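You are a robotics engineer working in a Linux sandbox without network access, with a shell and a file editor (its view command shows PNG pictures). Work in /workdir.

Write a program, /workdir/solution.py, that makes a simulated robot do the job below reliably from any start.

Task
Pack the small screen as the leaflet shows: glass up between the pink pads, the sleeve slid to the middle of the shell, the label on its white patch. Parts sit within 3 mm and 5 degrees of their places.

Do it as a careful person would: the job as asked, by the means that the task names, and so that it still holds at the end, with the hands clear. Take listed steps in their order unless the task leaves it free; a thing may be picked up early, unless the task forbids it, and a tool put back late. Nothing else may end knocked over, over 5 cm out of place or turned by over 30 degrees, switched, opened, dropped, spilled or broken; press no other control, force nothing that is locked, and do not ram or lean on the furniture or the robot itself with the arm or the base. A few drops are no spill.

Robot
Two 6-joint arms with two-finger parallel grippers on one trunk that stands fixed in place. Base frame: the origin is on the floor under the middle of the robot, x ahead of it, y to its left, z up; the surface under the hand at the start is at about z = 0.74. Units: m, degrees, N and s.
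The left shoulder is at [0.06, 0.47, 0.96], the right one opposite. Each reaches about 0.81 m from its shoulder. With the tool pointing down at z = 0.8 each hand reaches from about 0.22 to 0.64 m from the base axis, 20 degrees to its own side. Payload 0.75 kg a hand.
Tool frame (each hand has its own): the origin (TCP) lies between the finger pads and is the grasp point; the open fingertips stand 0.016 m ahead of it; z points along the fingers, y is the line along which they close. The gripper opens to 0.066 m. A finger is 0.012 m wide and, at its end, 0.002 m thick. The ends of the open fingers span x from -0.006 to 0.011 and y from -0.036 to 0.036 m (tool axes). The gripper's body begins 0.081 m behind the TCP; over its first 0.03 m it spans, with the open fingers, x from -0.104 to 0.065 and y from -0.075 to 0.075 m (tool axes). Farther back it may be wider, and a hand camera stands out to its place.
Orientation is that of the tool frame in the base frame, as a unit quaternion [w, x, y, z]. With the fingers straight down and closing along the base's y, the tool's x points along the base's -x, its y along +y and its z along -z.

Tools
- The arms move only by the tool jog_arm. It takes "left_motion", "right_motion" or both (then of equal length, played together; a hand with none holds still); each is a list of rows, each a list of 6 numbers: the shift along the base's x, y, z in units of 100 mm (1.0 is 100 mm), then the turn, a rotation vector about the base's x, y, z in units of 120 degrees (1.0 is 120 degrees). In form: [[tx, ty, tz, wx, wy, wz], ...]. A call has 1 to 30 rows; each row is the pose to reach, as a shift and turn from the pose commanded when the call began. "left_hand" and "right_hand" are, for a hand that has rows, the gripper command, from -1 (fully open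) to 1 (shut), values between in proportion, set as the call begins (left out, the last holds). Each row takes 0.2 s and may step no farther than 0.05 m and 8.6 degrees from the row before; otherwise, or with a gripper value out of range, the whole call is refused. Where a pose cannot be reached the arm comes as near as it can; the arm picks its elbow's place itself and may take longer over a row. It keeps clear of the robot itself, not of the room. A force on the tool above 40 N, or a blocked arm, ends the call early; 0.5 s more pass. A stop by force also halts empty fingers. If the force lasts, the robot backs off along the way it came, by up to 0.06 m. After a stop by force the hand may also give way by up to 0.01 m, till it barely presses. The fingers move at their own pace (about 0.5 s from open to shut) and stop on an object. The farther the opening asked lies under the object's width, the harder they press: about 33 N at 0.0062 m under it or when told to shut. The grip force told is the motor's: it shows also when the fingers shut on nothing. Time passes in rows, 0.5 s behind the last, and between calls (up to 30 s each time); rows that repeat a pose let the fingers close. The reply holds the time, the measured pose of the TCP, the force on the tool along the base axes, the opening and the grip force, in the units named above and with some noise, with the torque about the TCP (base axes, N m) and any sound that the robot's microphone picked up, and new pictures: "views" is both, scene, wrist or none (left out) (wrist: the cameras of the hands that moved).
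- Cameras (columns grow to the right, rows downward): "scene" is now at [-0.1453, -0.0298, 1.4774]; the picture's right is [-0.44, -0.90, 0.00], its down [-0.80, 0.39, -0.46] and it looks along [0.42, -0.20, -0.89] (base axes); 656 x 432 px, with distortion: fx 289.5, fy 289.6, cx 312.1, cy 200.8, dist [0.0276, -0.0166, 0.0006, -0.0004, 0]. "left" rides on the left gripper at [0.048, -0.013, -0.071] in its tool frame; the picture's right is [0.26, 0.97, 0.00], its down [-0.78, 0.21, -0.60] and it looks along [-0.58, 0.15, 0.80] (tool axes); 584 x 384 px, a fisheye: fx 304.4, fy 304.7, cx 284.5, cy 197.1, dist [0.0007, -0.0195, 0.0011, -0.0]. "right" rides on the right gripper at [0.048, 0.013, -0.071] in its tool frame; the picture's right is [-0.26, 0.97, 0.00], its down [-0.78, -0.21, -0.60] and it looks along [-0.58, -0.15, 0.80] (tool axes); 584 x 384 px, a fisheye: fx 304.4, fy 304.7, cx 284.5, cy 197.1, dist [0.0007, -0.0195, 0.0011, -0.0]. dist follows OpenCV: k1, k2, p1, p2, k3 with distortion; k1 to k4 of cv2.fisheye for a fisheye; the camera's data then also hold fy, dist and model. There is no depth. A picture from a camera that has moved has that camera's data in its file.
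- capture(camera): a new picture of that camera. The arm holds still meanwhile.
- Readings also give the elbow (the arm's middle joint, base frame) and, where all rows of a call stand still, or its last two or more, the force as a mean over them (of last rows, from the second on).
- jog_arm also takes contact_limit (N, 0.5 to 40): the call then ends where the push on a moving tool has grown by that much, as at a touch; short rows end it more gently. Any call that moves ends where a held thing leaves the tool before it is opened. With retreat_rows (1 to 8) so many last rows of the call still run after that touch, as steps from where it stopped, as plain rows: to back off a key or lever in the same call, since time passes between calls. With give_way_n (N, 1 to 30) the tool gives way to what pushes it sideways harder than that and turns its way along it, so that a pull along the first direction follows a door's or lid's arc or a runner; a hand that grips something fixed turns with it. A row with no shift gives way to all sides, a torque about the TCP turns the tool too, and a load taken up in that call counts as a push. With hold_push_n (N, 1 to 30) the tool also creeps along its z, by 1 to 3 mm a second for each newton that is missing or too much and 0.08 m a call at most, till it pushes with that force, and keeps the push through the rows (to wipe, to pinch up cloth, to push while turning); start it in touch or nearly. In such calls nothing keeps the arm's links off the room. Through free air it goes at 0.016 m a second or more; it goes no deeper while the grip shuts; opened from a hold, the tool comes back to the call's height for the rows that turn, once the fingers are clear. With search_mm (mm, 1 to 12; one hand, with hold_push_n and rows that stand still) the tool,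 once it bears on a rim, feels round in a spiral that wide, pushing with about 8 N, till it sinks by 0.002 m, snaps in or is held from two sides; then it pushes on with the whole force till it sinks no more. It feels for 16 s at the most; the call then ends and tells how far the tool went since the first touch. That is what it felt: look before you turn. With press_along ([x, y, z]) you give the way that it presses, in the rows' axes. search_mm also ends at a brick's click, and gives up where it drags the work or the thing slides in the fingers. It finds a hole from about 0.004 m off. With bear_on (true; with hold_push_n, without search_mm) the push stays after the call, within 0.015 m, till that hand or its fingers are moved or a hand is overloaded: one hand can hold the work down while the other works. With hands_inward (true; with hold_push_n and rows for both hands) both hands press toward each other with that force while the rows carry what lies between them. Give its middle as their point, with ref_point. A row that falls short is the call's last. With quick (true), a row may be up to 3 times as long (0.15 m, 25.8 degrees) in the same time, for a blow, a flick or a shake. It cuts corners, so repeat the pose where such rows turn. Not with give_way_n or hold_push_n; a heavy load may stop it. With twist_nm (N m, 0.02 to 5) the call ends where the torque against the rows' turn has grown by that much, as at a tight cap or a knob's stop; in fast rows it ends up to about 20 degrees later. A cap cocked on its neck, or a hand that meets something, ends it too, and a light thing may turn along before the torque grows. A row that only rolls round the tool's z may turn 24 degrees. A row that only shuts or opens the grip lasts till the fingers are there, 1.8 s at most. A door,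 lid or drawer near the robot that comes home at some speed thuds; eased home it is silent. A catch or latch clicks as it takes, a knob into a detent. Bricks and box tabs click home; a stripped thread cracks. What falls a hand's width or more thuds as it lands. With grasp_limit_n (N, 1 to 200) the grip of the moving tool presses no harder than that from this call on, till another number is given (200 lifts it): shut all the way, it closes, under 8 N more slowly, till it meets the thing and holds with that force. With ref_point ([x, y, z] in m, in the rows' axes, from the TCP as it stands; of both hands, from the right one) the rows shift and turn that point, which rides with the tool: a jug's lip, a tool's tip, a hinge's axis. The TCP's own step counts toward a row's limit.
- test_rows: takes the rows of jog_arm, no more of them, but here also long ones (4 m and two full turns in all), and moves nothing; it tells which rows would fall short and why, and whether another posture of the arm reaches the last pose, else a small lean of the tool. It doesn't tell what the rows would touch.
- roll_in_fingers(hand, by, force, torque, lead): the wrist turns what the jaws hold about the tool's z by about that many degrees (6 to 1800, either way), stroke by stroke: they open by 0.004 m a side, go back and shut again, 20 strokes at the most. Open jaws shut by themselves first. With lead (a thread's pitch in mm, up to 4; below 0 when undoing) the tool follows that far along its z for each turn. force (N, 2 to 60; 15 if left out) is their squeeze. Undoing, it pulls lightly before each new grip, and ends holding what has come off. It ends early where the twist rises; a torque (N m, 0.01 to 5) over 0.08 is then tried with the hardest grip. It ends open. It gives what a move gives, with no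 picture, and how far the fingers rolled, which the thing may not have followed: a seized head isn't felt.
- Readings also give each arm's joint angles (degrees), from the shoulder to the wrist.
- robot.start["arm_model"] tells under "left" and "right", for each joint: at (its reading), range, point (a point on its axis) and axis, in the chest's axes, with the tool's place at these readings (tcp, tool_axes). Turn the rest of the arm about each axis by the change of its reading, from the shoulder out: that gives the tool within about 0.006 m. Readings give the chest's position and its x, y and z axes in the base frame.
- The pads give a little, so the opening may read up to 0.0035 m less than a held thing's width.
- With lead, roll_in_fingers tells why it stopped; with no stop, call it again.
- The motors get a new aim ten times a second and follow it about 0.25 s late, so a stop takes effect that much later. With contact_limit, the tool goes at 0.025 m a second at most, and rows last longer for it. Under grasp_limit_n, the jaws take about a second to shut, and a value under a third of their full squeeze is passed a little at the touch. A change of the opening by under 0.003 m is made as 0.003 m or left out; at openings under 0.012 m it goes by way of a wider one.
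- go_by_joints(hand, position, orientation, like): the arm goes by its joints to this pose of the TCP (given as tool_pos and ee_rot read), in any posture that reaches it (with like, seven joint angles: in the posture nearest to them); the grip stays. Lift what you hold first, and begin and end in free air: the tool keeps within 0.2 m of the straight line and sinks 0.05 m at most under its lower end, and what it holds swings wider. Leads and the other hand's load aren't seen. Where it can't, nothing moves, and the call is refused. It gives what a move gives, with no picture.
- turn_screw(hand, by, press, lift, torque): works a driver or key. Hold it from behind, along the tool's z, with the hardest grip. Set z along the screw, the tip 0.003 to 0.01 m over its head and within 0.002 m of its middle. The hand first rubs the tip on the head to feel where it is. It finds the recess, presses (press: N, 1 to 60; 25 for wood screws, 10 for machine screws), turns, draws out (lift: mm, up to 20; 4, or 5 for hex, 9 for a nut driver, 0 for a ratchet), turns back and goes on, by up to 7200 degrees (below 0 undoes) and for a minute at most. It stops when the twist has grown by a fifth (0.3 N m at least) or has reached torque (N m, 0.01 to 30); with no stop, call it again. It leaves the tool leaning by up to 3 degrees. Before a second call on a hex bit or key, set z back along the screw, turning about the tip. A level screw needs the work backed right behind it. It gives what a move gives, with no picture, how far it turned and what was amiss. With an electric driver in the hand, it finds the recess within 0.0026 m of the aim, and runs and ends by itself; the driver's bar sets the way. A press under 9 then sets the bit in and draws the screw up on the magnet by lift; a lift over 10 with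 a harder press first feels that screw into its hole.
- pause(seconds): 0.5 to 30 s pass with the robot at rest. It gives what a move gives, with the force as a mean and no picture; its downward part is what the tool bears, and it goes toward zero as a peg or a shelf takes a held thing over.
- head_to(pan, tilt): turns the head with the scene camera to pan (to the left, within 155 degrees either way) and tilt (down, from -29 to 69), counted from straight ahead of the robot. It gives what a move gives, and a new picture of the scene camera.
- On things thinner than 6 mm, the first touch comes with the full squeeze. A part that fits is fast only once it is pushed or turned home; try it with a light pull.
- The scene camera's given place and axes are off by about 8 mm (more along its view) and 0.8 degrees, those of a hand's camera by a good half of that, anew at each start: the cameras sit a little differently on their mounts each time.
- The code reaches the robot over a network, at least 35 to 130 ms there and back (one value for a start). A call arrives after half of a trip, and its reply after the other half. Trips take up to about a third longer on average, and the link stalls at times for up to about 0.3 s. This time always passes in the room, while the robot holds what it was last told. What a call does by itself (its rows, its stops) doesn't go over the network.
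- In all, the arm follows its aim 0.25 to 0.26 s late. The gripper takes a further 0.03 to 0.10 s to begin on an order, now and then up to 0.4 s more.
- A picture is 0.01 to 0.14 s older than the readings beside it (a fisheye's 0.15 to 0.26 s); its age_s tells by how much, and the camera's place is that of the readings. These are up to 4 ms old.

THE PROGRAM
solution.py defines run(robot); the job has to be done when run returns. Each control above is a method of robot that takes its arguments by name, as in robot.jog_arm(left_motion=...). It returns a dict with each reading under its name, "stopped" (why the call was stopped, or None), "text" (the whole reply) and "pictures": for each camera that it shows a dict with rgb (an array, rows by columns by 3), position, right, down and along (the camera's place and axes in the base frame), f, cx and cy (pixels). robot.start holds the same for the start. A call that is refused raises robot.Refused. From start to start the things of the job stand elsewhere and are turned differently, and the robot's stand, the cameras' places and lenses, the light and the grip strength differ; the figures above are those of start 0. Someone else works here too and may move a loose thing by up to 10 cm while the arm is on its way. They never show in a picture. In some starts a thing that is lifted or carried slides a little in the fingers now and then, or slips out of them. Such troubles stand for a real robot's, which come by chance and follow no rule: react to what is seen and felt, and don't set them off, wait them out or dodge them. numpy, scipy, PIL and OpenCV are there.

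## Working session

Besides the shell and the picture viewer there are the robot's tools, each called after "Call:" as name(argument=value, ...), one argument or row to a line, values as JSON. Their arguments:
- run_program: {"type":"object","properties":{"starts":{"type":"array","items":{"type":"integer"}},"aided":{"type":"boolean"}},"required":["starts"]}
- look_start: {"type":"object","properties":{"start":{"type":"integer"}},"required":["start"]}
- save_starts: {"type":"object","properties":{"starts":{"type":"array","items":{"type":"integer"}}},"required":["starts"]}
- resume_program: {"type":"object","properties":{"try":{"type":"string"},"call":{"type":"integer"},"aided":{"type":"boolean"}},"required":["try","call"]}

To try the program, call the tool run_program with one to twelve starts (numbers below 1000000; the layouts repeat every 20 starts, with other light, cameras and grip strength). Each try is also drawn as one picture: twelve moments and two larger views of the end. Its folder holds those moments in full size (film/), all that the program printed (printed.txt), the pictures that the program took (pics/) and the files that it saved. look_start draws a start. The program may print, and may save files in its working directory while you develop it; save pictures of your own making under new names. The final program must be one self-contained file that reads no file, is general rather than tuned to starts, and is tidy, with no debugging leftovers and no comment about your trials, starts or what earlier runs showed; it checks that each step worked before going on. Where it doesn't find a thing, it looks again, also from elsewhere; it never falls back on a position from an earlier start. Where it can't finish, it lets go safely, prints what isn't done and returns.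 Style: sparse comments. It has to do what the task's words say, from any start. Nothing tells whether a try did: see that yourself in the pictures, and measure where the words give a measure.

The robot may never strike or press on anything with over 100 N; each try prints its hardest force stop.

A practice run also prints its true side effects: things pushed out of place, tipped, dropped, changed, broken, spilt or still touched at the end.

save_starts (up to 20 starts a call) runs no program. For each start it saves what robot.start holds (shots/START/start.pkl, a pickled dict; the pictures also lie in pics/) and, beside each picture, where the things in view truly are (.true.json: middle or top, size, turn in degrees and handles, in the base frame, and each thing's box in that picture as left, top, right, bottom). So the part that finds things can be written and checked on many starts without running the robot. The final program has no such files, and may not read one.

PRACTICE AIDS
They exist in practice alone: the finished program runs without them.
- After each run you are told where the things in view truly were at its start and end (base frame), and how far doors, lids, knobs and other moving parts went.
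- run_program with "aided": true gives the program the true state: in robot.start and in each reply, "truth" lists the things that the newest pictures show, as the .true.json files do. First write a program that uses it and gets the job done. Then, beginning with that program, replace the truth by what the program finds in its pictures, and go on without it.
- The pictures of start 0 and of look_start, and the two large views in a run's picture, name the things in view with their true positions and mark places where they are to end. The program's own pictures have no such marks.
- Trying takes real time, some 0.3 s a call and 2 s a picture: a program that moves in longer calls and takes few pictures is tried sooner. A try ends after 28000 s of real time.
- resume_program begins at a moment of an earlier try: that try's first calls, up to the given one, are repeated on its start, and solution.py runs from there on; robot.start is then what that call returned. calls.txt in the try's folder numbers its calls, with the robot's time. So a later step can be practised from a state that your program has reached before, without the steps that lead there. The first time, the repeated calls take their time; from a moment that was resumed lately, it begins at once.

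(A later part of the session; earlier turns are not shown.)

```bash
cd /workdir; cat src/p3_arm.py src/p4_world.py
```

```text
# ---------------------------------------------------------------- arms

LINKS = [shift(), shift(0.0595, 0, 0.3), shift(z=0.2), shift(z=0.1), shift(z=0.1047), shift(z=0.095)]
LOWEST, HIGHEST = np.array([[-150, -100, 30, -130, 12, -170], [150, 67, 170, 130, 122, 170]])
SIGNS = {"left": np.array([-1, 1, 1, -1, 1, -1]), "right": np.ones(6)}
DOWN = turn("y", 180)
# An arm's errors: joint offsets, height, the tool's seat, and a rest that changes with posture.
ERRORS = np.r_[2, 0.8, 0.8, 2.5, 2, 2, 1.5 * MM, [MM] * 3, [0.3 * DEG] * 3, [0.6 * MM] * 3, [0.15 * DEG] * 3]
POSTURAL = slice(13, 19)


def chain(base, q):
    frames = [base]
    for axis, angle, link in zip("zyyzyz", q, LINKS):
        frames.append(frames[-1] @ turn(axis, angle) @ link)
    return frames


def solve(base, T):
    """The joint angles for a tool pose, elbow up; None beyond reach."""
    upper, kink, fore = np.hypot(0.0595, 0.3), np.arctan2(0.0595, 0.3), 0.3
    x, y, z = carry(inv(base) @ T, [0, 0, -0.1997])
    cosine = (x * x + y * y + z * z - upper ** 2 - fore ** 2) / (2 * upper * fore)
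    if abs(cosine) > 1:
        return None
    bend = np.arccos(cosine)
    lean = np.arctan2(np.hypot(x, y), z) - np.arctan2(fore * np.sin(bend), upper + fore * cosine)
    q = np.array([np.arctan2(y, x), lean - kink, bend + kink]) / DEG
    R = (turn("z", q[0]) @ turn("y", q[1] + q[2])).T[:3, :3] @ T[:3, :3]
    return np.r_[q, np.array([np.arctan2(R[1, 2], R[0, 2]), np.arccos(R[2, 2]), np.arctan2(R[2, 1], -R[2, 0])]) / DEG]


def sag_and_friction(q):
    """By how many degrees a joint's command has to lead it: always, and in the sense of its motion."""
    radius = chain(np.eye(4), [0, *q[1:4]])[-1][0, 3]
    return np.array([0, 0.28 - 3.1 * radius, -0.56, 0, 0, 0]), np.array([0.28, 0.19 + radius, 0.4, 0.11, 0.2, 0.22])


def gap_between(A, B):
    """Distance and angle (degrees) between two poses."""
    twist = to_twist(inv(A) @ B)
    return norm(twist[:3]), norm(twist[3:]) / DEG


class Arm:
    """One arm. Its poses are those of the point between the fingertips, where it truly is."""

    def __init__(self, robot, side):
        self.robot, self.side = robot, side
        self.base = shift(*np.add(robot.start["chest position"], robot.start["arm_model"][side]["point"][1]))
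        self.errors = np.zeros(len(ERRORS))
        self.read(robot.start)
        self.given_mount = inv(self.reading) @ View(robot.start["pictures"][side]).pose
        self.mount, self.pictures = self.given_mount, 0
        self.held, self.grip, self.last_look = None, np.eye(4), self.pose
        self.anchor()

    def anchor(self):
        """Rows count from the commanded pose, which only an absolute move makes known."""
        self.command = chain(self.base, self.q + sag_and_friction(self.q)[0])[-1]
        orientation = np.roll(Rotation.from_matrix(self.command[:3, :3]).as_quat(), 1)
        try:
            self.read(self.robot.go_by_joints(hand=self.side, position=self.command[:3, 3].tolist(),
                                              orientation=orientation.tolist()))
        except self.robot.Refused:
            self.command = self.reading

    def read(self, reply):
        side, self.reply = self.side, reply
        q = np.delete(reply[side + "_joint angles"], 2) * SIGNS[side]
        self.reading = chain(self.base, q)[-1]
        self.reading[:3, 3] = reply[side + "_tool_pos"]
        self.q = solve(self.base, self.reading)
        self.width, self.squeeze = reply[side + "_width"], reply[side + "_grip_force"]

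    def seat(self, errors):
        return from_twist(errors[7:13]) @ from_twist(errors[POSTURAL]) @ TIP

    def pose_at(self, q, errors=None):
        errors = self.errors if errors is None else errors
        return chain(shift(z=errors[6]) @ self.base, q + errors[:6])[-1] @ self.seat(errors)

    @property
    def pose(self):
        return self.pose_at(self.q)

    @property
    def camera(self):
        return inv(TIP) @ self.mount

    def angles_for(self, T):
        q = solve(shift(z=self.errors[6]) @ self.base, T @ inv(self.seat(self.errors)))
        return None if q is None else q - self.errors[:6]

    def ease(self, T):
        """The degrees that the joints have to spare at a pose."""
        q = self.angles_for(T)
        return -np.inf if q is None else np.minimum(q - LOWEST, HIGHEST - q).min()

    def picture(self):
        view = View(self.robot.capture(camera=self.side)["pictures"][self.side])
        if self.pictures < 4:
            self.pictures += 1
            self.given_mount = blend(self.given_mount, inv(self.reading) @ view.pose, 1 / (self.pictures + 1))
        self.q = solve(self.base, view.pose @ inv(self.given_mount))
        view.pose = self.pose @ self.camera
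        return view

    def play(self, commands, **options):
        """Sends joint commands as rows of tool poses."""
        poses = [chain(self.base, q)[-1] for q in commands]
        rows = [[*(T - self.command)[:3, 3] * 10, *to_twist(T @ inv(self.command))[3:] / DEG / 120] for T in poses]
        reply = self.robot.jog_arm(**{self.side + "_motion": np.round(rows, 6).tolist()}, **options)
        self.read(reply)
        self.command = poses[-1]
        if reply["stopped"] or "out of reach" in reply["text"]:
            self.anchor()
            raise Trouble(f"the {self.side} arm was stopped: {reply['stopped'] or 'out of reach'}")

    def follow(self, path, **options):
        """Runs through joint angles. A joint that need not move keeps its command."""
        commands, before = [solve(self.base, self.command)], self.q
        for q in path:
            sag, friction = sag_and_friction(q)
            moved = np.abs(q - before) > 0.06
            command = np.where(moved, q + sag + 0.9 * friction * np.sign(q - before), commands[-1])
            distance, angle = gap_between(chain(self.base, commands[-1])[-1], chain(self.base, command)[-1])
            commands += list(np.linspace(commands[-1], command, 2 + int(max(distance / 0.045, angle / 7.5)))[1:])
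            before = np.where(moved, q, before)
        for i in range(1, len(commands), 20):
            self.play(commands[i:i + 20], **options)

    def line(self, start, goal, pace):
        """Joint angles along a straight line of the fingertips, or None."""
        a, b = self.angles_for(start), self.angles_for(goal)
        if a is None or b is None:
            return None
        swing = max(np.abs(b - a).max(), gap_between(start, goal)[1])
        count = int(np.ceil(1.5 * max(gap_between(start, goal)[0] / pace, swing / min(6.5, pace * 400), 0.1)))
        path = []
        for s in np.linspace(0, 1, count + 1)[1:]:
            s = s * s * (3 - 2 * s)
            T = self.pose_at(a + s * (b - a))
            T[:3, 3] = (start + s * (goal - start))[:3, 3]
            path.append(self.angles_for(T))
        return None if any(q is None for q in path) else path

    def go(self, goal, pace=0.02):
        path = self.line(self.pose, goal, pace)
        if path is None:
            raise Trouble(f"the {self.side} arm cannot reach")
        self.follow(path + path[-1:] * 2)

    def relaxed(self):
        """The command that leaves no joint straining against its friction. The wrist has a little play."""
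        free, play = self.q + sag_and_friction(self.q)[0], np.repeat((0, 0.25), 3)
        return np.clip(solve(self.base, self.command), free - play, free + play)

    def levers(self, point=(0, 0, 0)):
        """How a point of the hand moves for each degree of the three big joints."""
        return slopes(lambda d: carry(self.pose_at(self.q + np.r_[d, 0, 0, 0]), point), 3)[1]

    def nudge(self, miss):
        """Moves joints by a little. The wrist goes in jerks, so it rests unless it is asked to move."""
        command, (sag, friction) = solve(self.base, self.command), sag_and_friction(self.q)
        slack = np.maximum(0.75 * friction - np.sign(miss) * (command - self.q - sag), 0)
        command = command + 0.75 * miss + np.sign(miss) * slack
        command[3:] = np.where(miss == 0, self.relaxed(), command)[3:]
        self.play([command] * 2)

    def settle(self, goal, within, point=(0, 0, 0), axes=np.eye(3), angles=(0.9, 0.9, 0.25)):
        """Creeps in free air until a point of the hand is in place, within limits (mm) along the axes."""
        limits = np.multiply(within, MM)
        for attempt in range(25):
            wrist = np.r_[(self.angles_for(goal) - self.q)[3:5], to_twist(inv(self.pose) @ goal)[5] / DEG]
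            wrist[np.abs(wrist) < np.multiply(angles, 1 if attempt < 8 else 3)] = 0
            off = inv(axes) @ (carry(goal, point) - carry(self.pose, point))
            if wrist.any():
                self.nudge(np.r_[0, 0, 0, wrist])
            elif (np.abs(off) > limits).any():
                miss = np.linalg.solve(self.levers(point), axes @ np.where(np.abs(off) > limits / 2, off, 0))
                self.nudge(np.r_[np.where(np.abs(miss) > 0.025, miss, 0), 0, 0, 0])
            else:
                return

    def sink(self, depth):
        """Commands the fingertips lower by the shoulder alone, which keeps them on a smooth arc."""
        shoulder, (sag, friction), count = np.arange(6) == 1, sag_and_friction(self.q), int(depth / (1.5 * MM)) + 1
        start = np.where(shoulder, np.maximum(solve(self.base, self.command), self.q + sag + 0.7 * friction),
                         self.relaxed())
        step = shoulder * -depth / self.levers()[2, 1]
        self.play([start + step * min(1, (i + 1) / count) for i in range(min(count + 1, 30))])

    def sink_to(self, height):
        for _ in range(4):
            depth = self.pose[2, 3] - height
            if depth < 0.6 * MM:
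                return
            self.sink(max(0.7 * depth, depth - 1.5 * MM))

    def press(self, height, beyond):
        """Comes down on a surface. The soft joints make about a newton of each millimetre beyond it."""
        self.sink(max(self.pose[2, 3] - height, 0) + beyond)

    def open_to(self, width, force=200):
        """Moving fingers shake the joints loose, so these are relieved meanwhile."""
        if min(width, self.width) > OPEN - MM:
            return
        self.play([self.relaxed()] * (3 if force > 20 else 1), grasp_limit_n=force,
                  **{self.side + "_hand": 1 - 2 * width / OPEN})
        if force <= 20:
            self.read(self.robot.pause(seconds=2))


# ---------------------------------------------------------------- what is known of the room

TABLE_AREA = (0.17, 0.72, -0.62, 0.6)
KINDS = {"rest": REST, "pad": PAD, "screen": SCREEN, "shell": SHELL, "sleeve": SLEEVE, "block": BLOCK, "label": LABEL}


class Thing:
    def __init__(self, name, kind, slot):
        self.name, self.look, self.slot = name, kind, slot
        self.kind = self.body = KINDS[kind]
        self.thin = kind in ("pad", "screen")
        self.pose = self.home = None

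    def spread(self, place, yaw):
        return spread_of(place, place, *((8, 6) if self.thin else (0.1, 0.05)), yaw)


class World:
    """A Kalman filter over both arms' errors and the things' poses, and moves that keep clear of them."""

    def __init__(self, robot):
        self.robot = robot
        self.left, self.right = self.arms = [Arm(robot, side) for side in ("left", "right")]
        size = len(ERRORS)
        for i, arm in enumerate(self.arms):
            arm.slot = np.arange(size) + i * size
        names = ("rest", "block", "first pad", "second pad", "screen", "shell", "sleeve", "label")
        self.things = {name: Thing(name, name.split()[-1], np.arange(6) + 2 * size + 6 * i)
                       for i, name in enumerate(names)}
        self.cov = np.diag(np.r_[ERRORS, ERRORS, np.ones(6 * len(names))] ** 2)
        self.fixed, self.last_view = [(TRUNK, np.eye(4))], None

    def put(self, thing, pose, spread):
        thing.pose = pose
        self.cov[thing.slot] = self.cov[:, thing.slot] = 0
        self.cov[np.ix_(thing.slot, thing.slot)] = spread

    def let_go(self, arm, by=2):
        """What a hand held stays where the hand believed it to be."""
        thing, arm.held = arm.held, None
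        pose = arm.pose @ arm.grip
        _, H = slopes(lambda x: to_twist(inv(pose) @ arm.pose_at(arm.q, arm.errors + x) @ arm.grip), len(ERRORS))
        if not thing.thin:
            pose, H[2:5] = flat(*pose[:2, 3], yaw_of(pose)), 0
        cross = H @ self.cov[arm.slot]
        self.cov[thing.slot], self.cov[:, thing.slot] = cross, cross.T
        self.cov[np.ix_(thing.slot, thing.slot)] = cross[:, arm.slot] @ H.T + thing.spread(by, by)
        thing.pose, thing.body = pose, thing.kind if thing.kind in SQUEEZED else thing.body

    def loosen(self, thing, by):
        """Allows for a thing having slid by so many millimetres and degrees."""
        self.cov[np.ix_(thing.slot, thing.slot)] += spread_of(by, by, 0, 0, by)

    def lying(self, *but):
        return [t for t in self.things.values()
                if t.pose is not None and t not in but and all(t is not arm.held for arm in self.arms)]

    def other(self, arm):
        return self.left if arm is self.right else self.right

    def scenery(self, *but):
        return self.fixed + [(t.body, t.pose) for t in self.lying(*but)]

    def bodies(self, arm, *but):
        """Everything with a known shape, apart from an arm and what it holds."""
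        found = self.scenery(*but)
        for other in self.arms:
            if other is not arm:
                found.append((hand_body(round(other.width / MM)), other.pose))
                if other.held and other.held not in but:
                    found.append((other.held.body, other.pose @ other.grip))
        return found

    # ------------------------------------------------------------ seeing

    def picture(self, arm):
        distance, angle = gap_between(arm.last_look, arm.pose)
        kept, slot = np.exp(-distance / 0.15 - angle / 60), arm.slot[POSTURAL]
        arm.errors[POSTURAL] *= kept
        self.cov[slot] *= kept
        self.cov[:, slot] *= kept
        self.cov[slot, slot] += (1 - kept ** 2) * ERRORS[POSTURAL] ** 2
        arm.last_look = arm.pose
        self.last_view = arm.picture()
        return self.last_view

    def aim(self, view, arm, thing, *but):
        """Prepares a view for looking at one thing: its camera's pose and what stands in the way."""
        view.pose = arm.pose @ arm.camera
        bodies = self.bodies(arm, thing, *but) + [(finger_shade(round(arm.width / MM)), arm.pose @ inv(TIP))]
        if arm.held and arm.held is not thing:
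            bodies.append((arm.held.body, arm.pose @ arm.grip))
        view.blockers = [(body, inv(view.pose) @ T) for body, T in bodies]

    def relative(self, arm, thing, x):
        camera = arm.pose_at(arm.q, arm.errors + x[:-6]) @ arm.camera
        return inv(camera) @ thing.pose @ from_twist(x[-6:])

    def expect(self, arm, thing):
        """A thing's pose in the camera, and how uncertain that is."""
        slots = np.r_[arm.slot, thing.slot]
        guess = self.relative(arm, thing, np.zeros(len(slots)))
        _, H = slopes(lambda x: to_twist(inv(guess) @ self.relative(arm, thing, x)), len(slots))
        return guess, H @ self.cov[np.ix_(slots, slots)] @ H.T

    def absorb(self, arm, thing, fit, limit=np.inf):
        """Takes a fit into the filter, unless it disagrees with it beyond the limit."""
        slots, measured = np.r_[arm.slot, thing.slot], fit.T @ from_twist(fit.rest)
        ray = inv(measured)[:3, 3]
        noise = 4 * inv(fit.information + inv(spread_of(300, 300, 300, 100, 100))) + spread_of(0.1, 0.1, 0.1, 0.15, 0.1)
        noise[:3, :3] += 0.003 ** 2 * np.outer(ray, ray)
        x = np.zeros(len(self.cov))
        for _ in range(3):
            miss, H = slopes(lambda d: to_twist(inv(measured) @ self.relative(arm, thing, x[slots] + d)), len(slots))
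            S = H @ self.cov[np.ix_(slots, slots)] @ H.T + noise
            gain, news = self.cov[:, slots] @ H.T @ inv(S), H @ x[slots] - miss
            x = gain @ news
        self.surprise = news @ inv(S) @ news
        if self.surprise > limit:
            return False
        self.cov -= gain @ S @ gain.T
        self.cov = (self.cov + self.cov.T) / 2
        for each in self.arms:
            each.errors = each.errors + x[each.slot]
        for each in self.things.values():
            if each.pose is not None:
                each.pose = each.pose @ from_twist(x[each.slot])
        return True

    def track(self, view, arm, thing, least):
        """Measures a thing where it is expected."""
        guess, spread = self.expect(arm, thing)
        if np.sqrt(spread[0, 0] + spread[1, 1]) > 10 * MM:
            return False
        spread = 4 * spread + spread_of(1, 1, 0.5, 0.5, 1)
        if spread[0, 0] + spread[1, 1] > (3 * MM) ** 2:
            guess = slide_search(view, thing.body, guess, 10 * MM, 6)
        fit = Fit(view, thing.body, guess, spread)
        return fit.good and fit.quality > least and self.absorb(arm, thing, fit, 40)

    def track_load(self, view, arm):
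        """Measures how a thing sits between the fingers, where it may have slid and swung."""
        self.aim(view, arm, arm.held)
        body, guess = arm.held.body, inv(view.pose) @ arm.pose @ arm.grip
        spread = np.diag(np.r_[np.array([3, 0.6, 3]) * MM, np.array([1, 4, 1]) * DEG] ** 2)
        if not arm.held.thin:
            spread = spread_of(1.5, 0.6, 0.3, 0.4, 1)
        fits = []
        for drop, swing in itertools.product((0, 4), (0, 8, -8, 16, -16)) if arm.held.thin else [(0, 0)]:
            start = guess @ shift(z=-drop * MM) @ turn("y", swing)
            fits.append(Fit(view, body, slide_search(view, body, start, 10 * MM, 0) if swing else start, spread,
                            (12, 8, 5, 3, 2, 2)))
            if fits[-1].good and fits[-1].quality > 0.92:
                break
        fit = max(fits, key=lambda f: f.good * f.quality)
        if fit.good:
            arm.grip = inv(arm.pose) @ view.pose @ fit.T
        return fit.good

    def places(self, view, thing, area, least):
        """Where in an area the picture looks like the thing, and no twin of it is known to be."""
        yaws = range(-90, 91, 6) if thing.look == "block" else range(0, 180, 6)
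        twins = [t.pose[:2, 3] for t in self.lying(thing) if t.look == thing.look]
        return [flat(x, y, yaw, TABLE_Z + thing.thin * 0.01)
                for score, x, y, yaw in candidates(view, thing.look, area, 3, yaws)
                if score > least and all(norm(twin - (x, y)) > 0.045 for twin in twins)]

    def search(self, view, arm, thing):
        """Looks for a thing anywhere in the picture."""
        x, y = carry(view.pose, [0, 0, 0.15])[:2]
        for pose in self.places(view, thing, (x - 0.22, x + 0.22, y - 0.22, y + 0.22), 0.45):
            if thing.pose is not None and thing.look != "block" and pose[:2, 0] @ thing.pose[:2, 0] < 0:
                pose = pose @ HALF_TURN
            guess = slide_search(view, thing.body, inv(view.pose) @ pose, 10 * MM, 6)
            fit = Fit(view, thing.body, guess, spread_of(8, 8, 8, 5, 6), (9, 7, 5, 3, 2, 2))
            if fit.good:
                if thing.pose is not None and self.absorb(arm, thing, fit, 25):
                    return True
                self.put(thing, pose, thing.spread(50, 20))
                return self.absorb(arm, thing, fit)
        return False

    def look(self, arm, *wanted):
        """Takes a picture and measures what it shows. Tells whether the wanted things were among it."""
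        view, missing = self.picture(arm), []
        if arm.held in wanted and not self.track_load(view, arm):
            missing.append(arm.held)
        for thing in self.lying(*wanted) + [t for t in wanted if t is not arm.held]:
            self.aim(view, arm, thing)
            if thing.pose is not None:
                middle = carry(inv(view.pose), thing.pose[:3, 3])
                near = norm(middle) < 0.3 and view.within(view.pixels(middle), -60)
                if (near or thing in wanted) and self.track(view, arm, thing, 0.65 if thing in wanted else 0.85):
                    continue
            if thing in wanted and not self.search(view, arm, thing):
                missing.append(thing)
        return not missing

    def refine(self, arm, thing):
        """Measures a hand's load against the little that shows of a thing under it."""
        view = self.picture(arm)
        self.track_load(view, arm)
        self.aim(view, arm, thing)
        guess, spread = self.expect(arm, thing)
        fit = Fit(view, thing.body, guess, 4 * spread + spread_of(1, 1, 0.3, 0.2, 0.3), (5, 3, 2, 2))
        return fit.quality > 0.7 and self.absorb(arm, thing, fit, 25)

    def calibrate(self, arm):
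        """Finds the camera's seat from the fingers in its pictures."""
        for yaw in (0, 40, -40):
            arm.go(self.parking(arm) @ turn("z", yaw), 0.04)
            shots = []
            for width in (0.045, 0.02, OPEN):
                arm.open_to(width)
                shots.insert(0, (arm.picture(), arm.width))
            mount, quality = fit_mount(shots, arm.given_mount)
            if quality > 0.7:
                arm.mount = mount
                return
        raise Trouble(f"the {arm.side} camera does not show its fingers")

    # ------------------------------------------------------------ moving

    @staticmethod
    def parking(arm):
        return shift(0.27, 0, 0.01) @ arm.base @ DOWN

    def room(self, arm, T, width=None, but=(), bodies=None):
        """The clearance that a hand, with its load, has to spare at a pose."""
        hand = hand_body(round((arm.width if width is None else width) / MM))
        local = np.vstack([hand.points, hand.corners])
        need = np.minimum(0.1 * norm(local * [1, 0, 1], axis=1) - 0.5 * MM, 0.01)
        if arm.held and arm.held not in but:
            load = carry(arm.grip, arm.held.body.points[::3])
            local, need = np.vstack([local, load]), np.r_[need, np.full(len(load), 4 * MM)]
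        points = carry(T, local)
        spare = min((points[:, 2] - TABLE_Z - need).min() + 1.5 * MM, 0.66 - np.abs(points[:, 1]).max())
        for body, there in self.bodies(arm, *but) if bodies is None else bodies:
            if body.distance(there, T[:3, 3]) < 0.28:
                spare = min(spare, (body.distance(there, points) - need).min(), hand.distance(T, carry(there, body.corners)).min())
        return spare

    def travel(self, arm, goal, pace=0.04):
        """Goes up as far as needed, across, and down."""
        start = arm.pose
        for height in TABLE_Z + np.array([0.0, 0.02, 0.032, 0.05, 0.075, 0.11, 0.16, 0.22]):
            ends = [shift(z=max(height - T[2, 3], 0)) @ T for T in (start, goal)]
            path = arm.line(*ends, 0.025)
            if path and all(self.room(arm, T) > 3 * MM and arm.ease(T) > -4 for T in [ends[0], *map(arm.pose_at, path)]):
                for T in ends + [goal]:
                    if max(np.multiply(gap_between(arm.pose, T), (1 / MM, 4))) > 3:
                        arm.go(T, pace)
                return
        raise Trouble(f"the {arm.side} arm has no free way")

    def park(self, arm):
        self.travel(arm, self.parking(arm))

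    def viewpoint(self, arm, point, height, yaw):
        """A pose in reach, near the given yaw, from which a point is seen between the fingers."""
        outward = np.arctan2(*(point - arm.base[:3, 3])[1::-1]) / DEG
        for lean, swing in itertools.product((0, 15, 30, 45), (0, 30, -30, 60, -60, 90, -90)):
            T = (shift(*point) @ turn("z", outward) @ turn("y", -lean) @ turn("z", yaw + swing - outward)
                 @ shift(-0.35 * height, 0, height) @ DOWN)
            if arm.ease(T) > 4 and self.room(arm, T) > 0.015:
                return T
        return None

    def view_from(self, arm, point, height, yaw, *wanted):
        self.park(self.other(arm))
        T = self.viewpoint(arm, point, height, yaw)
        if T is None:
            return False
        self.travel(arm, T)
        return self.look(arm, *wanted)

    def nearest_arm(self, T):
        return min(self.arms, key=lambda arm: norm((T - arm.base)[:2, 3]))

    def survey(self, *wanted):
        """Rough places of things, from the head's camera."""
        for arm in self.arms:
            if not arm.held:
                self.park(arm)
        view = View(self.robot.head_to(pan=0, tilt=52)["pictures"]["scene"])
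        view.blockers = [(body, inv(view.pose) @ T) for body, T in self.bodies(None, *self.things.values())]
        if len(self.fixed) == 1:
            score, x, y, yaw = candidates(view, "leaflet", (0.4, 0.76, -0.4, 0.4), 1, range(-72, 73, 4), 5 * MM)[0]
            if score > 0.6:
                self.fixed.append((LEAFLET, flat(x, y, yaw)))
                view.blockers.append((LEAFLET, inv(view.pose) @ flat(x, y, yaw)))
        for thing in wanted:
            thing.pose = None
        for thing in wanted:
            for pose in self.places(view, thing, TABLE_AREA, 0.64)[:1]:
                self.put(thing, pose, thing.spread(20, 6))

    def find(self, thing, by=None):
        """Measures a thing from above: where it was, around there, then wherever it may be."""
        for attempt in range(2):
            if thing.pose is not None:
                arm, point = by or self.nearest_arm(thing.pose), thing.pose[:3, 3].copy()
                for height, yaw in ((0.11, 0), (0.18, 50), (0.18, -50)):
                    if self.view_from(arm, point, height, yaw, thing):
                        return
            self.survey(thing)
        for x, y in itertools.product((0.26, 0.45), np.arange(-0.5, 0.55, 0.2)):
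            if self.view_from(self.nearest_arm(shift(x, y)), np.array([x, y, TABLE_Z]), 0.2, 0, thing):
                return
        raise Trouble(f"the {thing.name} is nowhere to be seen")
```

```bash
cd /workdir; cat src/p5_task.py; sed -n 1,230p src/p6_job.py
```

```text
# ---------------------------------------------------------------- handling

# For gripping a thing by its long sides: its width in the grip, the opening to ask for, the most force,
# the fingertips' heights and their places along it (mm).
Grip = collections.namedtuple("Grip", "width opening force heights places")
GRIPS = {PAD: Grip(0.046, 0.046, 5, (-2.5, -1, 0.4, 1.8), (3, 20, -14)),
         SCREEN: Grip(0.049, 0, 10, (-2.5, -1, 0.4, 1.8), (3, 20, -14)),
         SHELL: Grip(0.056, 0, 10, (4,), (26, -26)), SLEEVE: Grip(0.059, 0, 6, (4,), (10, -20))}


def side_grasp(along, height, lean, flip=0):
    """A pose of the fingertips on a thing; along counts toward the camera, as does a positive lean."""
    return turn("z", flip) @ shift(-along * MM, 0, height + 4 * MM * abs(np.sin(lean * DEG))) @ turn("y", -lean) @ DOWN


def side_grasps(thing):
    grip = GRIPS[thing.kind]
    return [side_grasp(along, height * MM, lean, flip) for along in grip.places
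            for lean in (0, 10, -10, 20, -20, 30, -30) for height in grip.heights for flip in (0, 180)]


def holds(arm, thing):
    return arm.width > GRIPS[thing.kind].width - 5 * MM and arm.squeeze > 0.4


class Handler(World):
    """Picking things up and setting them down."""

    def suits(self, arm, T, width, but, margin):
        """Whether a hand has reach and room at a pose, and reach above it."""
        return (min(arm.ease(T), arm.ease(shift(z=0.03) @ T)) > margin
                and self.room(arm, T, width, but, self.scenery(*but)) > 0)

    def plan_move(self, thing, goal, but=(), arms=None, margin=1):
        """An arm, a grasp and a goal (the one given or its half turn) that suit both ends of a move."""
        for arm, grasp in itertools.product(arms or sorted(self.arms, key=lambda a: a is not self.nearest_arm(thing.pose)),
                                            side_grasps(thing)):
            if self.suits(arm, thing.pose @ grasp, OPEN, (thing,), margin):
                for there in (goal, goal @ HALF_TURN):
                    if self.suits(arm, there @ grasp, OPEN, (thing, *but), margin):
                        return arm, grasp, there
        return None

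    def confirm(self, arm, thing, *also):
        """Measures a thing again, which has to be about where it was."""
        before = thing.pose
        if not self.look(arm, thing, *also) or (gap_between(before, thing.pose) > np.array([0.015, 12])).any():
            raise Trouble(f"the {thing.name} is not where it was")

    @staticmethod
    def descend(arm, goal, within, last=3 * MM):
        """Comes down to a pose, the last of the way on the shoulder's arc."""
        way = arm.levers()[:, 1]
        above = shift(*way * last / way[2]) @ goal
        arm.go(above, 0.006)
        arm.settle(above, (within, within, 2), axes=np.c_[np.eye(3)[:, :2], unit(way)])
        arm.sink_to(goal[2, 3])

    def clasp(self, arm, thing, grasp):
        arm.open_to(OPEN)
        for height in (0.05, 0.025):
            self.travel(arm, shift(z=height) @ thing.pose @ grasp)
            self.confirm(arm, thing)
        self.descend(arm, thing.pose @ grasp, 1.5)
        grip = GRIPS[thing.kind]
        arm.open_to(grip.opening, grip.force)
        if abs(arm.width - grip.width) > 5 * MM:
            raise Trouble(f"the {thing.name} is not between the fingers")

    def take(self, arm, thing, grasp):
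        self.park(self.other(arm))
        self.clasp(arm, thing, grasp)
        seat = inv(thing.pose) @ arm.pose
        seat[1, 3] = 0
        arm.held, arm.grip, thing.home = thing, inv(seat), thing.pose
        if thing.kind in SQUEEZED:
            thing.body = SQUEEZED[thing.kind](arm.width)
        arm.go(shift(z=0.012) @ arm.pose, 0.008)
        self.check_load(arm)

    def check_load(self, arm):
        """Measures the load, and gives it up if it is no longer between the fingers."""
        thing, before = arm.held, arm.grip
        seen = self.track_load(self.picture(arm), arm)
        if not (gap_between(before, arm.grip)[0] < 6 * MM and (seen or holds(arm, thing))):
            raise Trouble(f"the {thing.name} has slipped")

    def release(self, arm, width):
        self.let_go(arm)
        arm.open_to(width)
        arm.go(shift(z=0.03) @ arm.pose, 0.008)

    def set_down(self, arm, goal):
        thing = arm.held
        self.travel(arm, shift(z=0.012) @ goal @ inv(arm.grip), 0.025)
        self.look(arm, thing)
        self.descend(arm, shift(z=0.3 * MM) @ goal @ inv(arm.grip), 1, 5 * MM)
        self.release(arm, OPEN)

    def move(self, thing, goal):
        """Carries a thing to a place on the table."""
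        plan = self.plan_move(thing, goal)
        if plan is None:
            raise Trouble(f"no hand can move the {thing.name}")
        arm, grasp, goal = plan
        self.take(arm, thing, grasp)
        self.set_down(arm, goal)
        self.confirm(arm, thing)

    def clear_hands(self):
        """Puts back what the hands still hold, and lifts them clear."""
        for arm in self.arms:
            if arm.held and arm.held.kind in GRIPS and holds(arm, arm.held):
                self.set_down(arm, arm.held.home)
            elif arm.held and arm.held.kind in GRIPS:
                self.let_go(arm, 50)
            if not arm.held and arm.width > 0.04:
                arm.open_to(OPEN)
            if arm.pose[2, 3] < TABLE_Z + 0.03:
                arm.go(shift(z=0.03) @ arm.pose, 0.008)
        for arm in self.arms:
            if not arm.held:
                arm.open_to(OPEN)


# ---------------------------------------------------------------- the job

POCKET_HALF, DIP = 49.8 * MM, 5
LANE = shift(SHELL_HALF + SLEEVE_HALF + 0.012)
PUSH_WIDTH, PINCH_WIDTH, DAB_WIDTH = 0.026, 0.034, 0.013
LEANS = ((20, 0), (20, 180), (30, 180), (10, 0), (30, 0), (10, 180), (0, 0), (40, 0), (40, 180))
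TAB, PEELED, LAID = shift(-38 * MM, 0, BLOCK_H + 0.6 * MM), shift(0.025, 0, 0.05), 11
RIM = ([np.linspace((x, -20, 14), (x, 20, 14), 12) * MM for x in (-51, 51)]
       + [np.linspace((20 * end, y, 14), (48 * end, y, 14), 12) * MM for end in (-1, 1) for y in (-26.2, 26.2)])


def leaning_back(behind, height, lean, flip):
    """The fingertips so many mm behind a thing's middle, the hand leaning away from it."""
    return side_grasp(-behind, height, -lean, 180) if flip else side_grasp(behind, height, lean)


def pinch(swing, flip):
    """The fingertips on the label's tab. They come at it from aside by swing."""
    aside = np.sin(swing * DEG)
    return shift(-5.5 * MM * abs(aside), -4 * MM * aside) @ turn("y", 90) @ turn("x", swing) @ turn("z", flip)


def laying(slope, rise):
    """The label's pinched end over the patch, when the free end is in place and the label rises from there."""
    return shift(LABEL_HALF) @ turn("y", rise) @ shift(-LABEL_FREE) @ turn("y", slope - rise)


def dab(along, lean, flip):
    """The fingertips' lower corners on the patch, so many mm toward the label's free end."""
    return HALF_TURN @ leaning_back(along - 5 * (lean > 0), 0, lean, flip)


class Job(Handler):
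    def __init__(self, robot):
        super().__init__(robot)
        self.rest, self.block, first, second, screen, self.shell, self.sleeve, self.label = self.things.values()
        self.parts, self.level = [first, screen, second], FLOOR
        self.spot = self.lettering = None

    def get_ready(self):
        for arm in self.arms:
            self.calibrate(arm)
        self.survey(self.rest, self.block, *self.parts, self.shell, self.sleeve)
        for arm in self.arms:
            self.find(self.shell, arm)
        for thing in (self.sleeve, self.block, self.rest):
            self.find(thing)
        first, _, second = self.parts
        if first.pose is not None and second.pose is not None and first.pose[1, 3] > second.pose[1, 3]:
            first.name, second.name = second.name, first.name
            self.parts.reverse()

    # ------------------------------------------------------------ where to work

    def is_free(self, T, half, *but):
        """Whether a strip of table as wide as the open fingers is free."""
        points = carry(T, np.mgrid[-half:half:9j, -0.04:0.04:5j, 0.003:0.003:1j].reshape(3, -1).T)
        return points[:, 0].min() > TABLE_AREA[0] and all(body.distance(there, points).min() > 0.012
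                                                          for body, there in self.scenery(*but))

    @staticmethod
    def facing(T, way=(0.3, -1, 0)):
        """The pose, or its half turn, that points that way: from the left arm toward the right, unless told."""
        return T if T[:3, 0] @ way > 0 else T @ HALF_TURN

    def can_work_at(self, spot, lean=DIP):
        lane = spot @ LANE
        return (self.is_free(spot, SHELL_HALF + 0.01, self.shell) and self.is_free(lane, SHELL_HALF, self.shell, self.sleeve)
                and self.suits(self.left, spot @ side_grasp(3, FLOOR + 2 * MM, lean), OPEN, (self.shell,), 5)
                and self.plan_slide(lane, self.left, LANE[0, 3], 5) is not None
                and self.plan_move(self.sleeve, lane, (self.shell,), margin=3) is not None)

    def arrange(self):
        """Brings the shell to where both hands can work on it, in line with the left arm."""
        def bearing(x, y):
            return np.arctan2(y - self.left.base[1, 3], x - self.left.base[0, 3]) / DEG

        here = self.facing(self.shell.pose)
        if self.spot is not None and (gap_between(self.spot, here) < np.array([0.012, 6])).all():
            return
        if abs(yaw_of(here) - bearing(*here[:2, 3])) < 25 and self.can_work_at(here):
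            self.spot = here
            return
        spots = sorted(itertools.product(np.arange(0.24, 0.45, 0.02), np.arange(-0.19, 0.16, 0.02), (0, -10, 10, -20)),
                       key=lambda s: np.hypot(s[0] - 0.28, s[1] - 0.01) + 0.004 * abs(s[2]))
        for lean, (x, y, swing) in itertools.product((DIP, 10, 20), spots):
            spot = flat(x, y, bearing(x, y) + swing)
            if self.can_work_at(spot, lean) and self.plan_move(self.shell, spot):
                self.spot = spot
                return self.move(self.shell, spot)
        raise Trouble("there is no room to work in")

    # ------------------------------------------------------------ pads and screen

    def is_seated(self, arm, part):
        """Whether the pocket shows the part's colour, and the whole rim lies bare around it."""
        shell, unseen = self.shell, list(RIM)
        for height, swing in ((0.05, 0), (0.07, 60), (0.07, -60), (0.1, 0)):
            yaw = yaw_of(arm.pose @ DOWN)
            if not self.view_from(arm, shell.pose[:3, 3], height, yaw + swing, shell):
                continue
            view, T = self.last_view, self.expect(arm, shell)[0]
            self.aim(view, arm, shell, part)
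            inside = carry(T, np.mgrid[-44:45:4, -20:21:4, 4:5].reshape(3, -1).T * MM + [0, 0, self.level])
            share = sum(view.share(colour, inside)[0] for colour in (("pink",) if part.kind is PAD else ("dark",)))
            rims = [view.share("grey", carry(T, strip)) for strip in unseen]
            note('seat', part.name, 'share %.2f' % share, ' '.join('%.2f/%d' % r for r in rims))
            if share < 0.5 or any(count > 5 and bare < 0.3 for bare, count in rims):
                return False
            unseen = [strip for strip, (bare, count) in zip(unseen, rims) if count <= 5 or bare < 0.75]
            if not unseen:
                return True
        return False

    def insert(self, arm, part, there):
        """The end that leads on the shoulder's arc goes in first and draws the shell into line."""
        shell = self.shell
        facing = inv(shell.pose @ shift(z=self.level)) @ there
        inward = np.sign((arm.base - there)[:2, 3] @ there[:2, 0])
        end = shift(inward * 49 * MM)

        def over(height, inside):
            low_end = shell.pose @ facing @ shift(inward * (POCKET_HALF - inside), 0, SHELL_H + height)
            return low_end @ turn("y", inward * DIP) @ inv(end) @ inv(arm.grip)

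        self.travel(arm, over(0.01, 0) @ shift(y=0.028 * np.sign(arm.mount[1, 3])), 0.025)
        self.confirm(arm, shell, part)
        arm.go(over(0.007, 0), 0.008)
        for attempt in range(3):
            self.refine(arm, shell)
            point = (arm.grip @ end)[:3, 3]
            way = arm.levers(point)[:, 1]
            gate = shift(*way * 2 * MM / way[2]) @ over(0, 1.8 * MM)
            if attempt == 0:
                arm.go(gate, 0.005)
            note('gate', sv(inv(shell.pose @ facing) @ arm.pose @ arm.grip @ end))
            arm.settle(gate, (0.8, 0.25, 1) if attempt else (2, 1, 1.5), point, np.c_[shell.pose[:3, :2], unit(way)])
        note('gate', sv(inv(shell.pose @ facing) @ arm.pose @ arm.grip @ end))
        arm.sink_to(TABLE_Z + self.level + max(MM, arm.pose[2, 3] - carry(arm.pose, point)[2] - 0.5 * MM))
        note('down', sv(inv(shell.pose @ facing) @ arm.pose @ arm.grip))
        self.loosen(shell, 3)
        shell.look = "loaded"
        self.release(arm, 0.06)
        arm.open_to(OPEN)

    def load(self, part):
        """Lays a pad or the screen into the shell."""
        shell = self.shell
        near = part.pose is not None and norm((part.pose - shell.pose)[:2, 3]) < 0.08
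        self.find(shell, self.left if self.spot is not None else None)
        if not (near and self.is_seated(self.left, part)):
            if not near:
                self.arrange()
            self.find(part)
            plan = self.plan_move(part, shell.pose @ shift(z=self.level), (shell,), self.arms)
            if plan is None:
                raise Trouble(f"no hand can bring the {part.name} to the shell")
            arm, grasp, there = plan
            self.take(arm, part, grasp)
            self.insert(arm, part, there)
            if not self.is_seated(arm, part):
                raise Trouble(f"the {part.name} does not lie in the shell")
        self.level += SCREEN_H if part.kind is SCREEN else PAD_H
        part.pose, shell.body = None, shell_body(self.level)

    # ------------------------------------------------------------ sleeve

    def plan_slide(self, lane, pusher, distance, margin=0):
        """How one hand holds the sleeve down while the other pushes the shell along the lane's x into it."""
        holder, both = self.other(pusher), (self.shell, self.sleeve)
        holds = [HALF_TURN @ leaning_back(34, SLEEVE_H, *lean) for lean in LEANS]
        holds = [hold for hold in holds if self.suits(holder, lane @ hold, PUSH_WIDTH, both, margin)]
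        for push in (leaning_back(SHELL_HALF / MM + 5.5, 3.5 * MM, *lean) for lean in LEANS):
            if all(self.suits(pusher, lane @ shift(-d) @ push, PUSH_WIDTH, both, margin) for d in (0, distance + 0.01)):
                for hold in holds:
                    if self.room(pusher, lane @ push, PUSH_WIDTH, bodies=[(hand_body(26), lane @ hold)]) > 2 * MM:
                        return hold, push
        return None

    def hover(self, arm, thing, way, pose, width=PUSH_WIDTH):
        """Measures a thing that points a given way from above a pose on it; then the fingers close in."""
        arm.open_to(OPEN)
        self.travel(arm, shift(z=0.05) @ self.facing(thing.pose, way) @ pose)
        self.confirm(arm, thing)
        arm.open_to(width)
        return self.facing(thing.pose, way) @ pose

    def push_home(self, pusher, way):
        shell, sleeve, holder = self.shell, self.sleeve, self.other(pusher)
        lane = self.facing(sleeve.pose, way)
        plan = self.plan_slide(lane, pusher, norm((shell.pose - lane)[:2, 3]))
        if plan is None:
            raise Trouble("the hands have no room to slide the sleeve")
        hold, push = plan
        note('lane', sv(inv(lane) @ self.facing(shell.pose, way)), sv(hold), sv(push))
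        self.park(pusher)
        goal = self.hover(holder, sleeve, way, hold)
        holder.go(shift(z=0.004) @ goal, 0.006)
        holder.press(goal[2, 3], 0.0035)
        note('press', sv(inv(goal) @ holder.pose), holder.reply[holder.side + '_ft_force'])
        self.loosen(sleeve, 1.5)
        T, entered = self.overlap()
        if entered:
            start = self.hover(pusher, sleeve, way, shift(-abs(T[0, 3]) - 0.006) @ push)
        else:
            start = self.hover(pusher, shell, way, shift(-0.006) @ push)
        self.descend(pusher, start, 1.5)
        holder.read(pusher.reply)
        lane, held_at = self.facing(sleeve.pose, way), holder.pose
        note('lane', sv(inv(lane) @ self.facing(shell.pose, way)))

        def home():
            holder.read(pusher.reply)
            return lane @ shift((holder.pose - held_at)[:3, 3] @ lane[:3, 0])

        def to_go():
            return -(inv(home()) @ pusher.pose @ inv(push))[0, 3]

        for d in (100, 85, 65, 45, 25, 12):
            if to_go() > (d + 4) * MM:
                pusher.go(home() @ shift(-d * MM) @ push, 0.004)
                note('push', d, sv(inv(lane) @ pusher.pose @ inv(push)), 'holder', sv(inv(lane) @ home()), pusher.reply[pusher.side + '_ft_force'], pusher.reply[holder.side + '_ft_force'])
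        for _ in range(12):
            if to_go() < 0.8 * MM:
                break
            pusher.nudge(pusher.angles_for(home() @ shift(-max(to_go() - 4 * MM, 0)) @ push) - pusher.q)
            note('nudge', sv(inv(lane) @ pusher.pose @ inv(push)), 'holder', sv(inv(lane) @ home()))
        sleeve.pose, shell.pose = home() @ inv(lane) @ sleeve.pose, home() @ shift(-to_go(), 0, 0.6 * MM)
```

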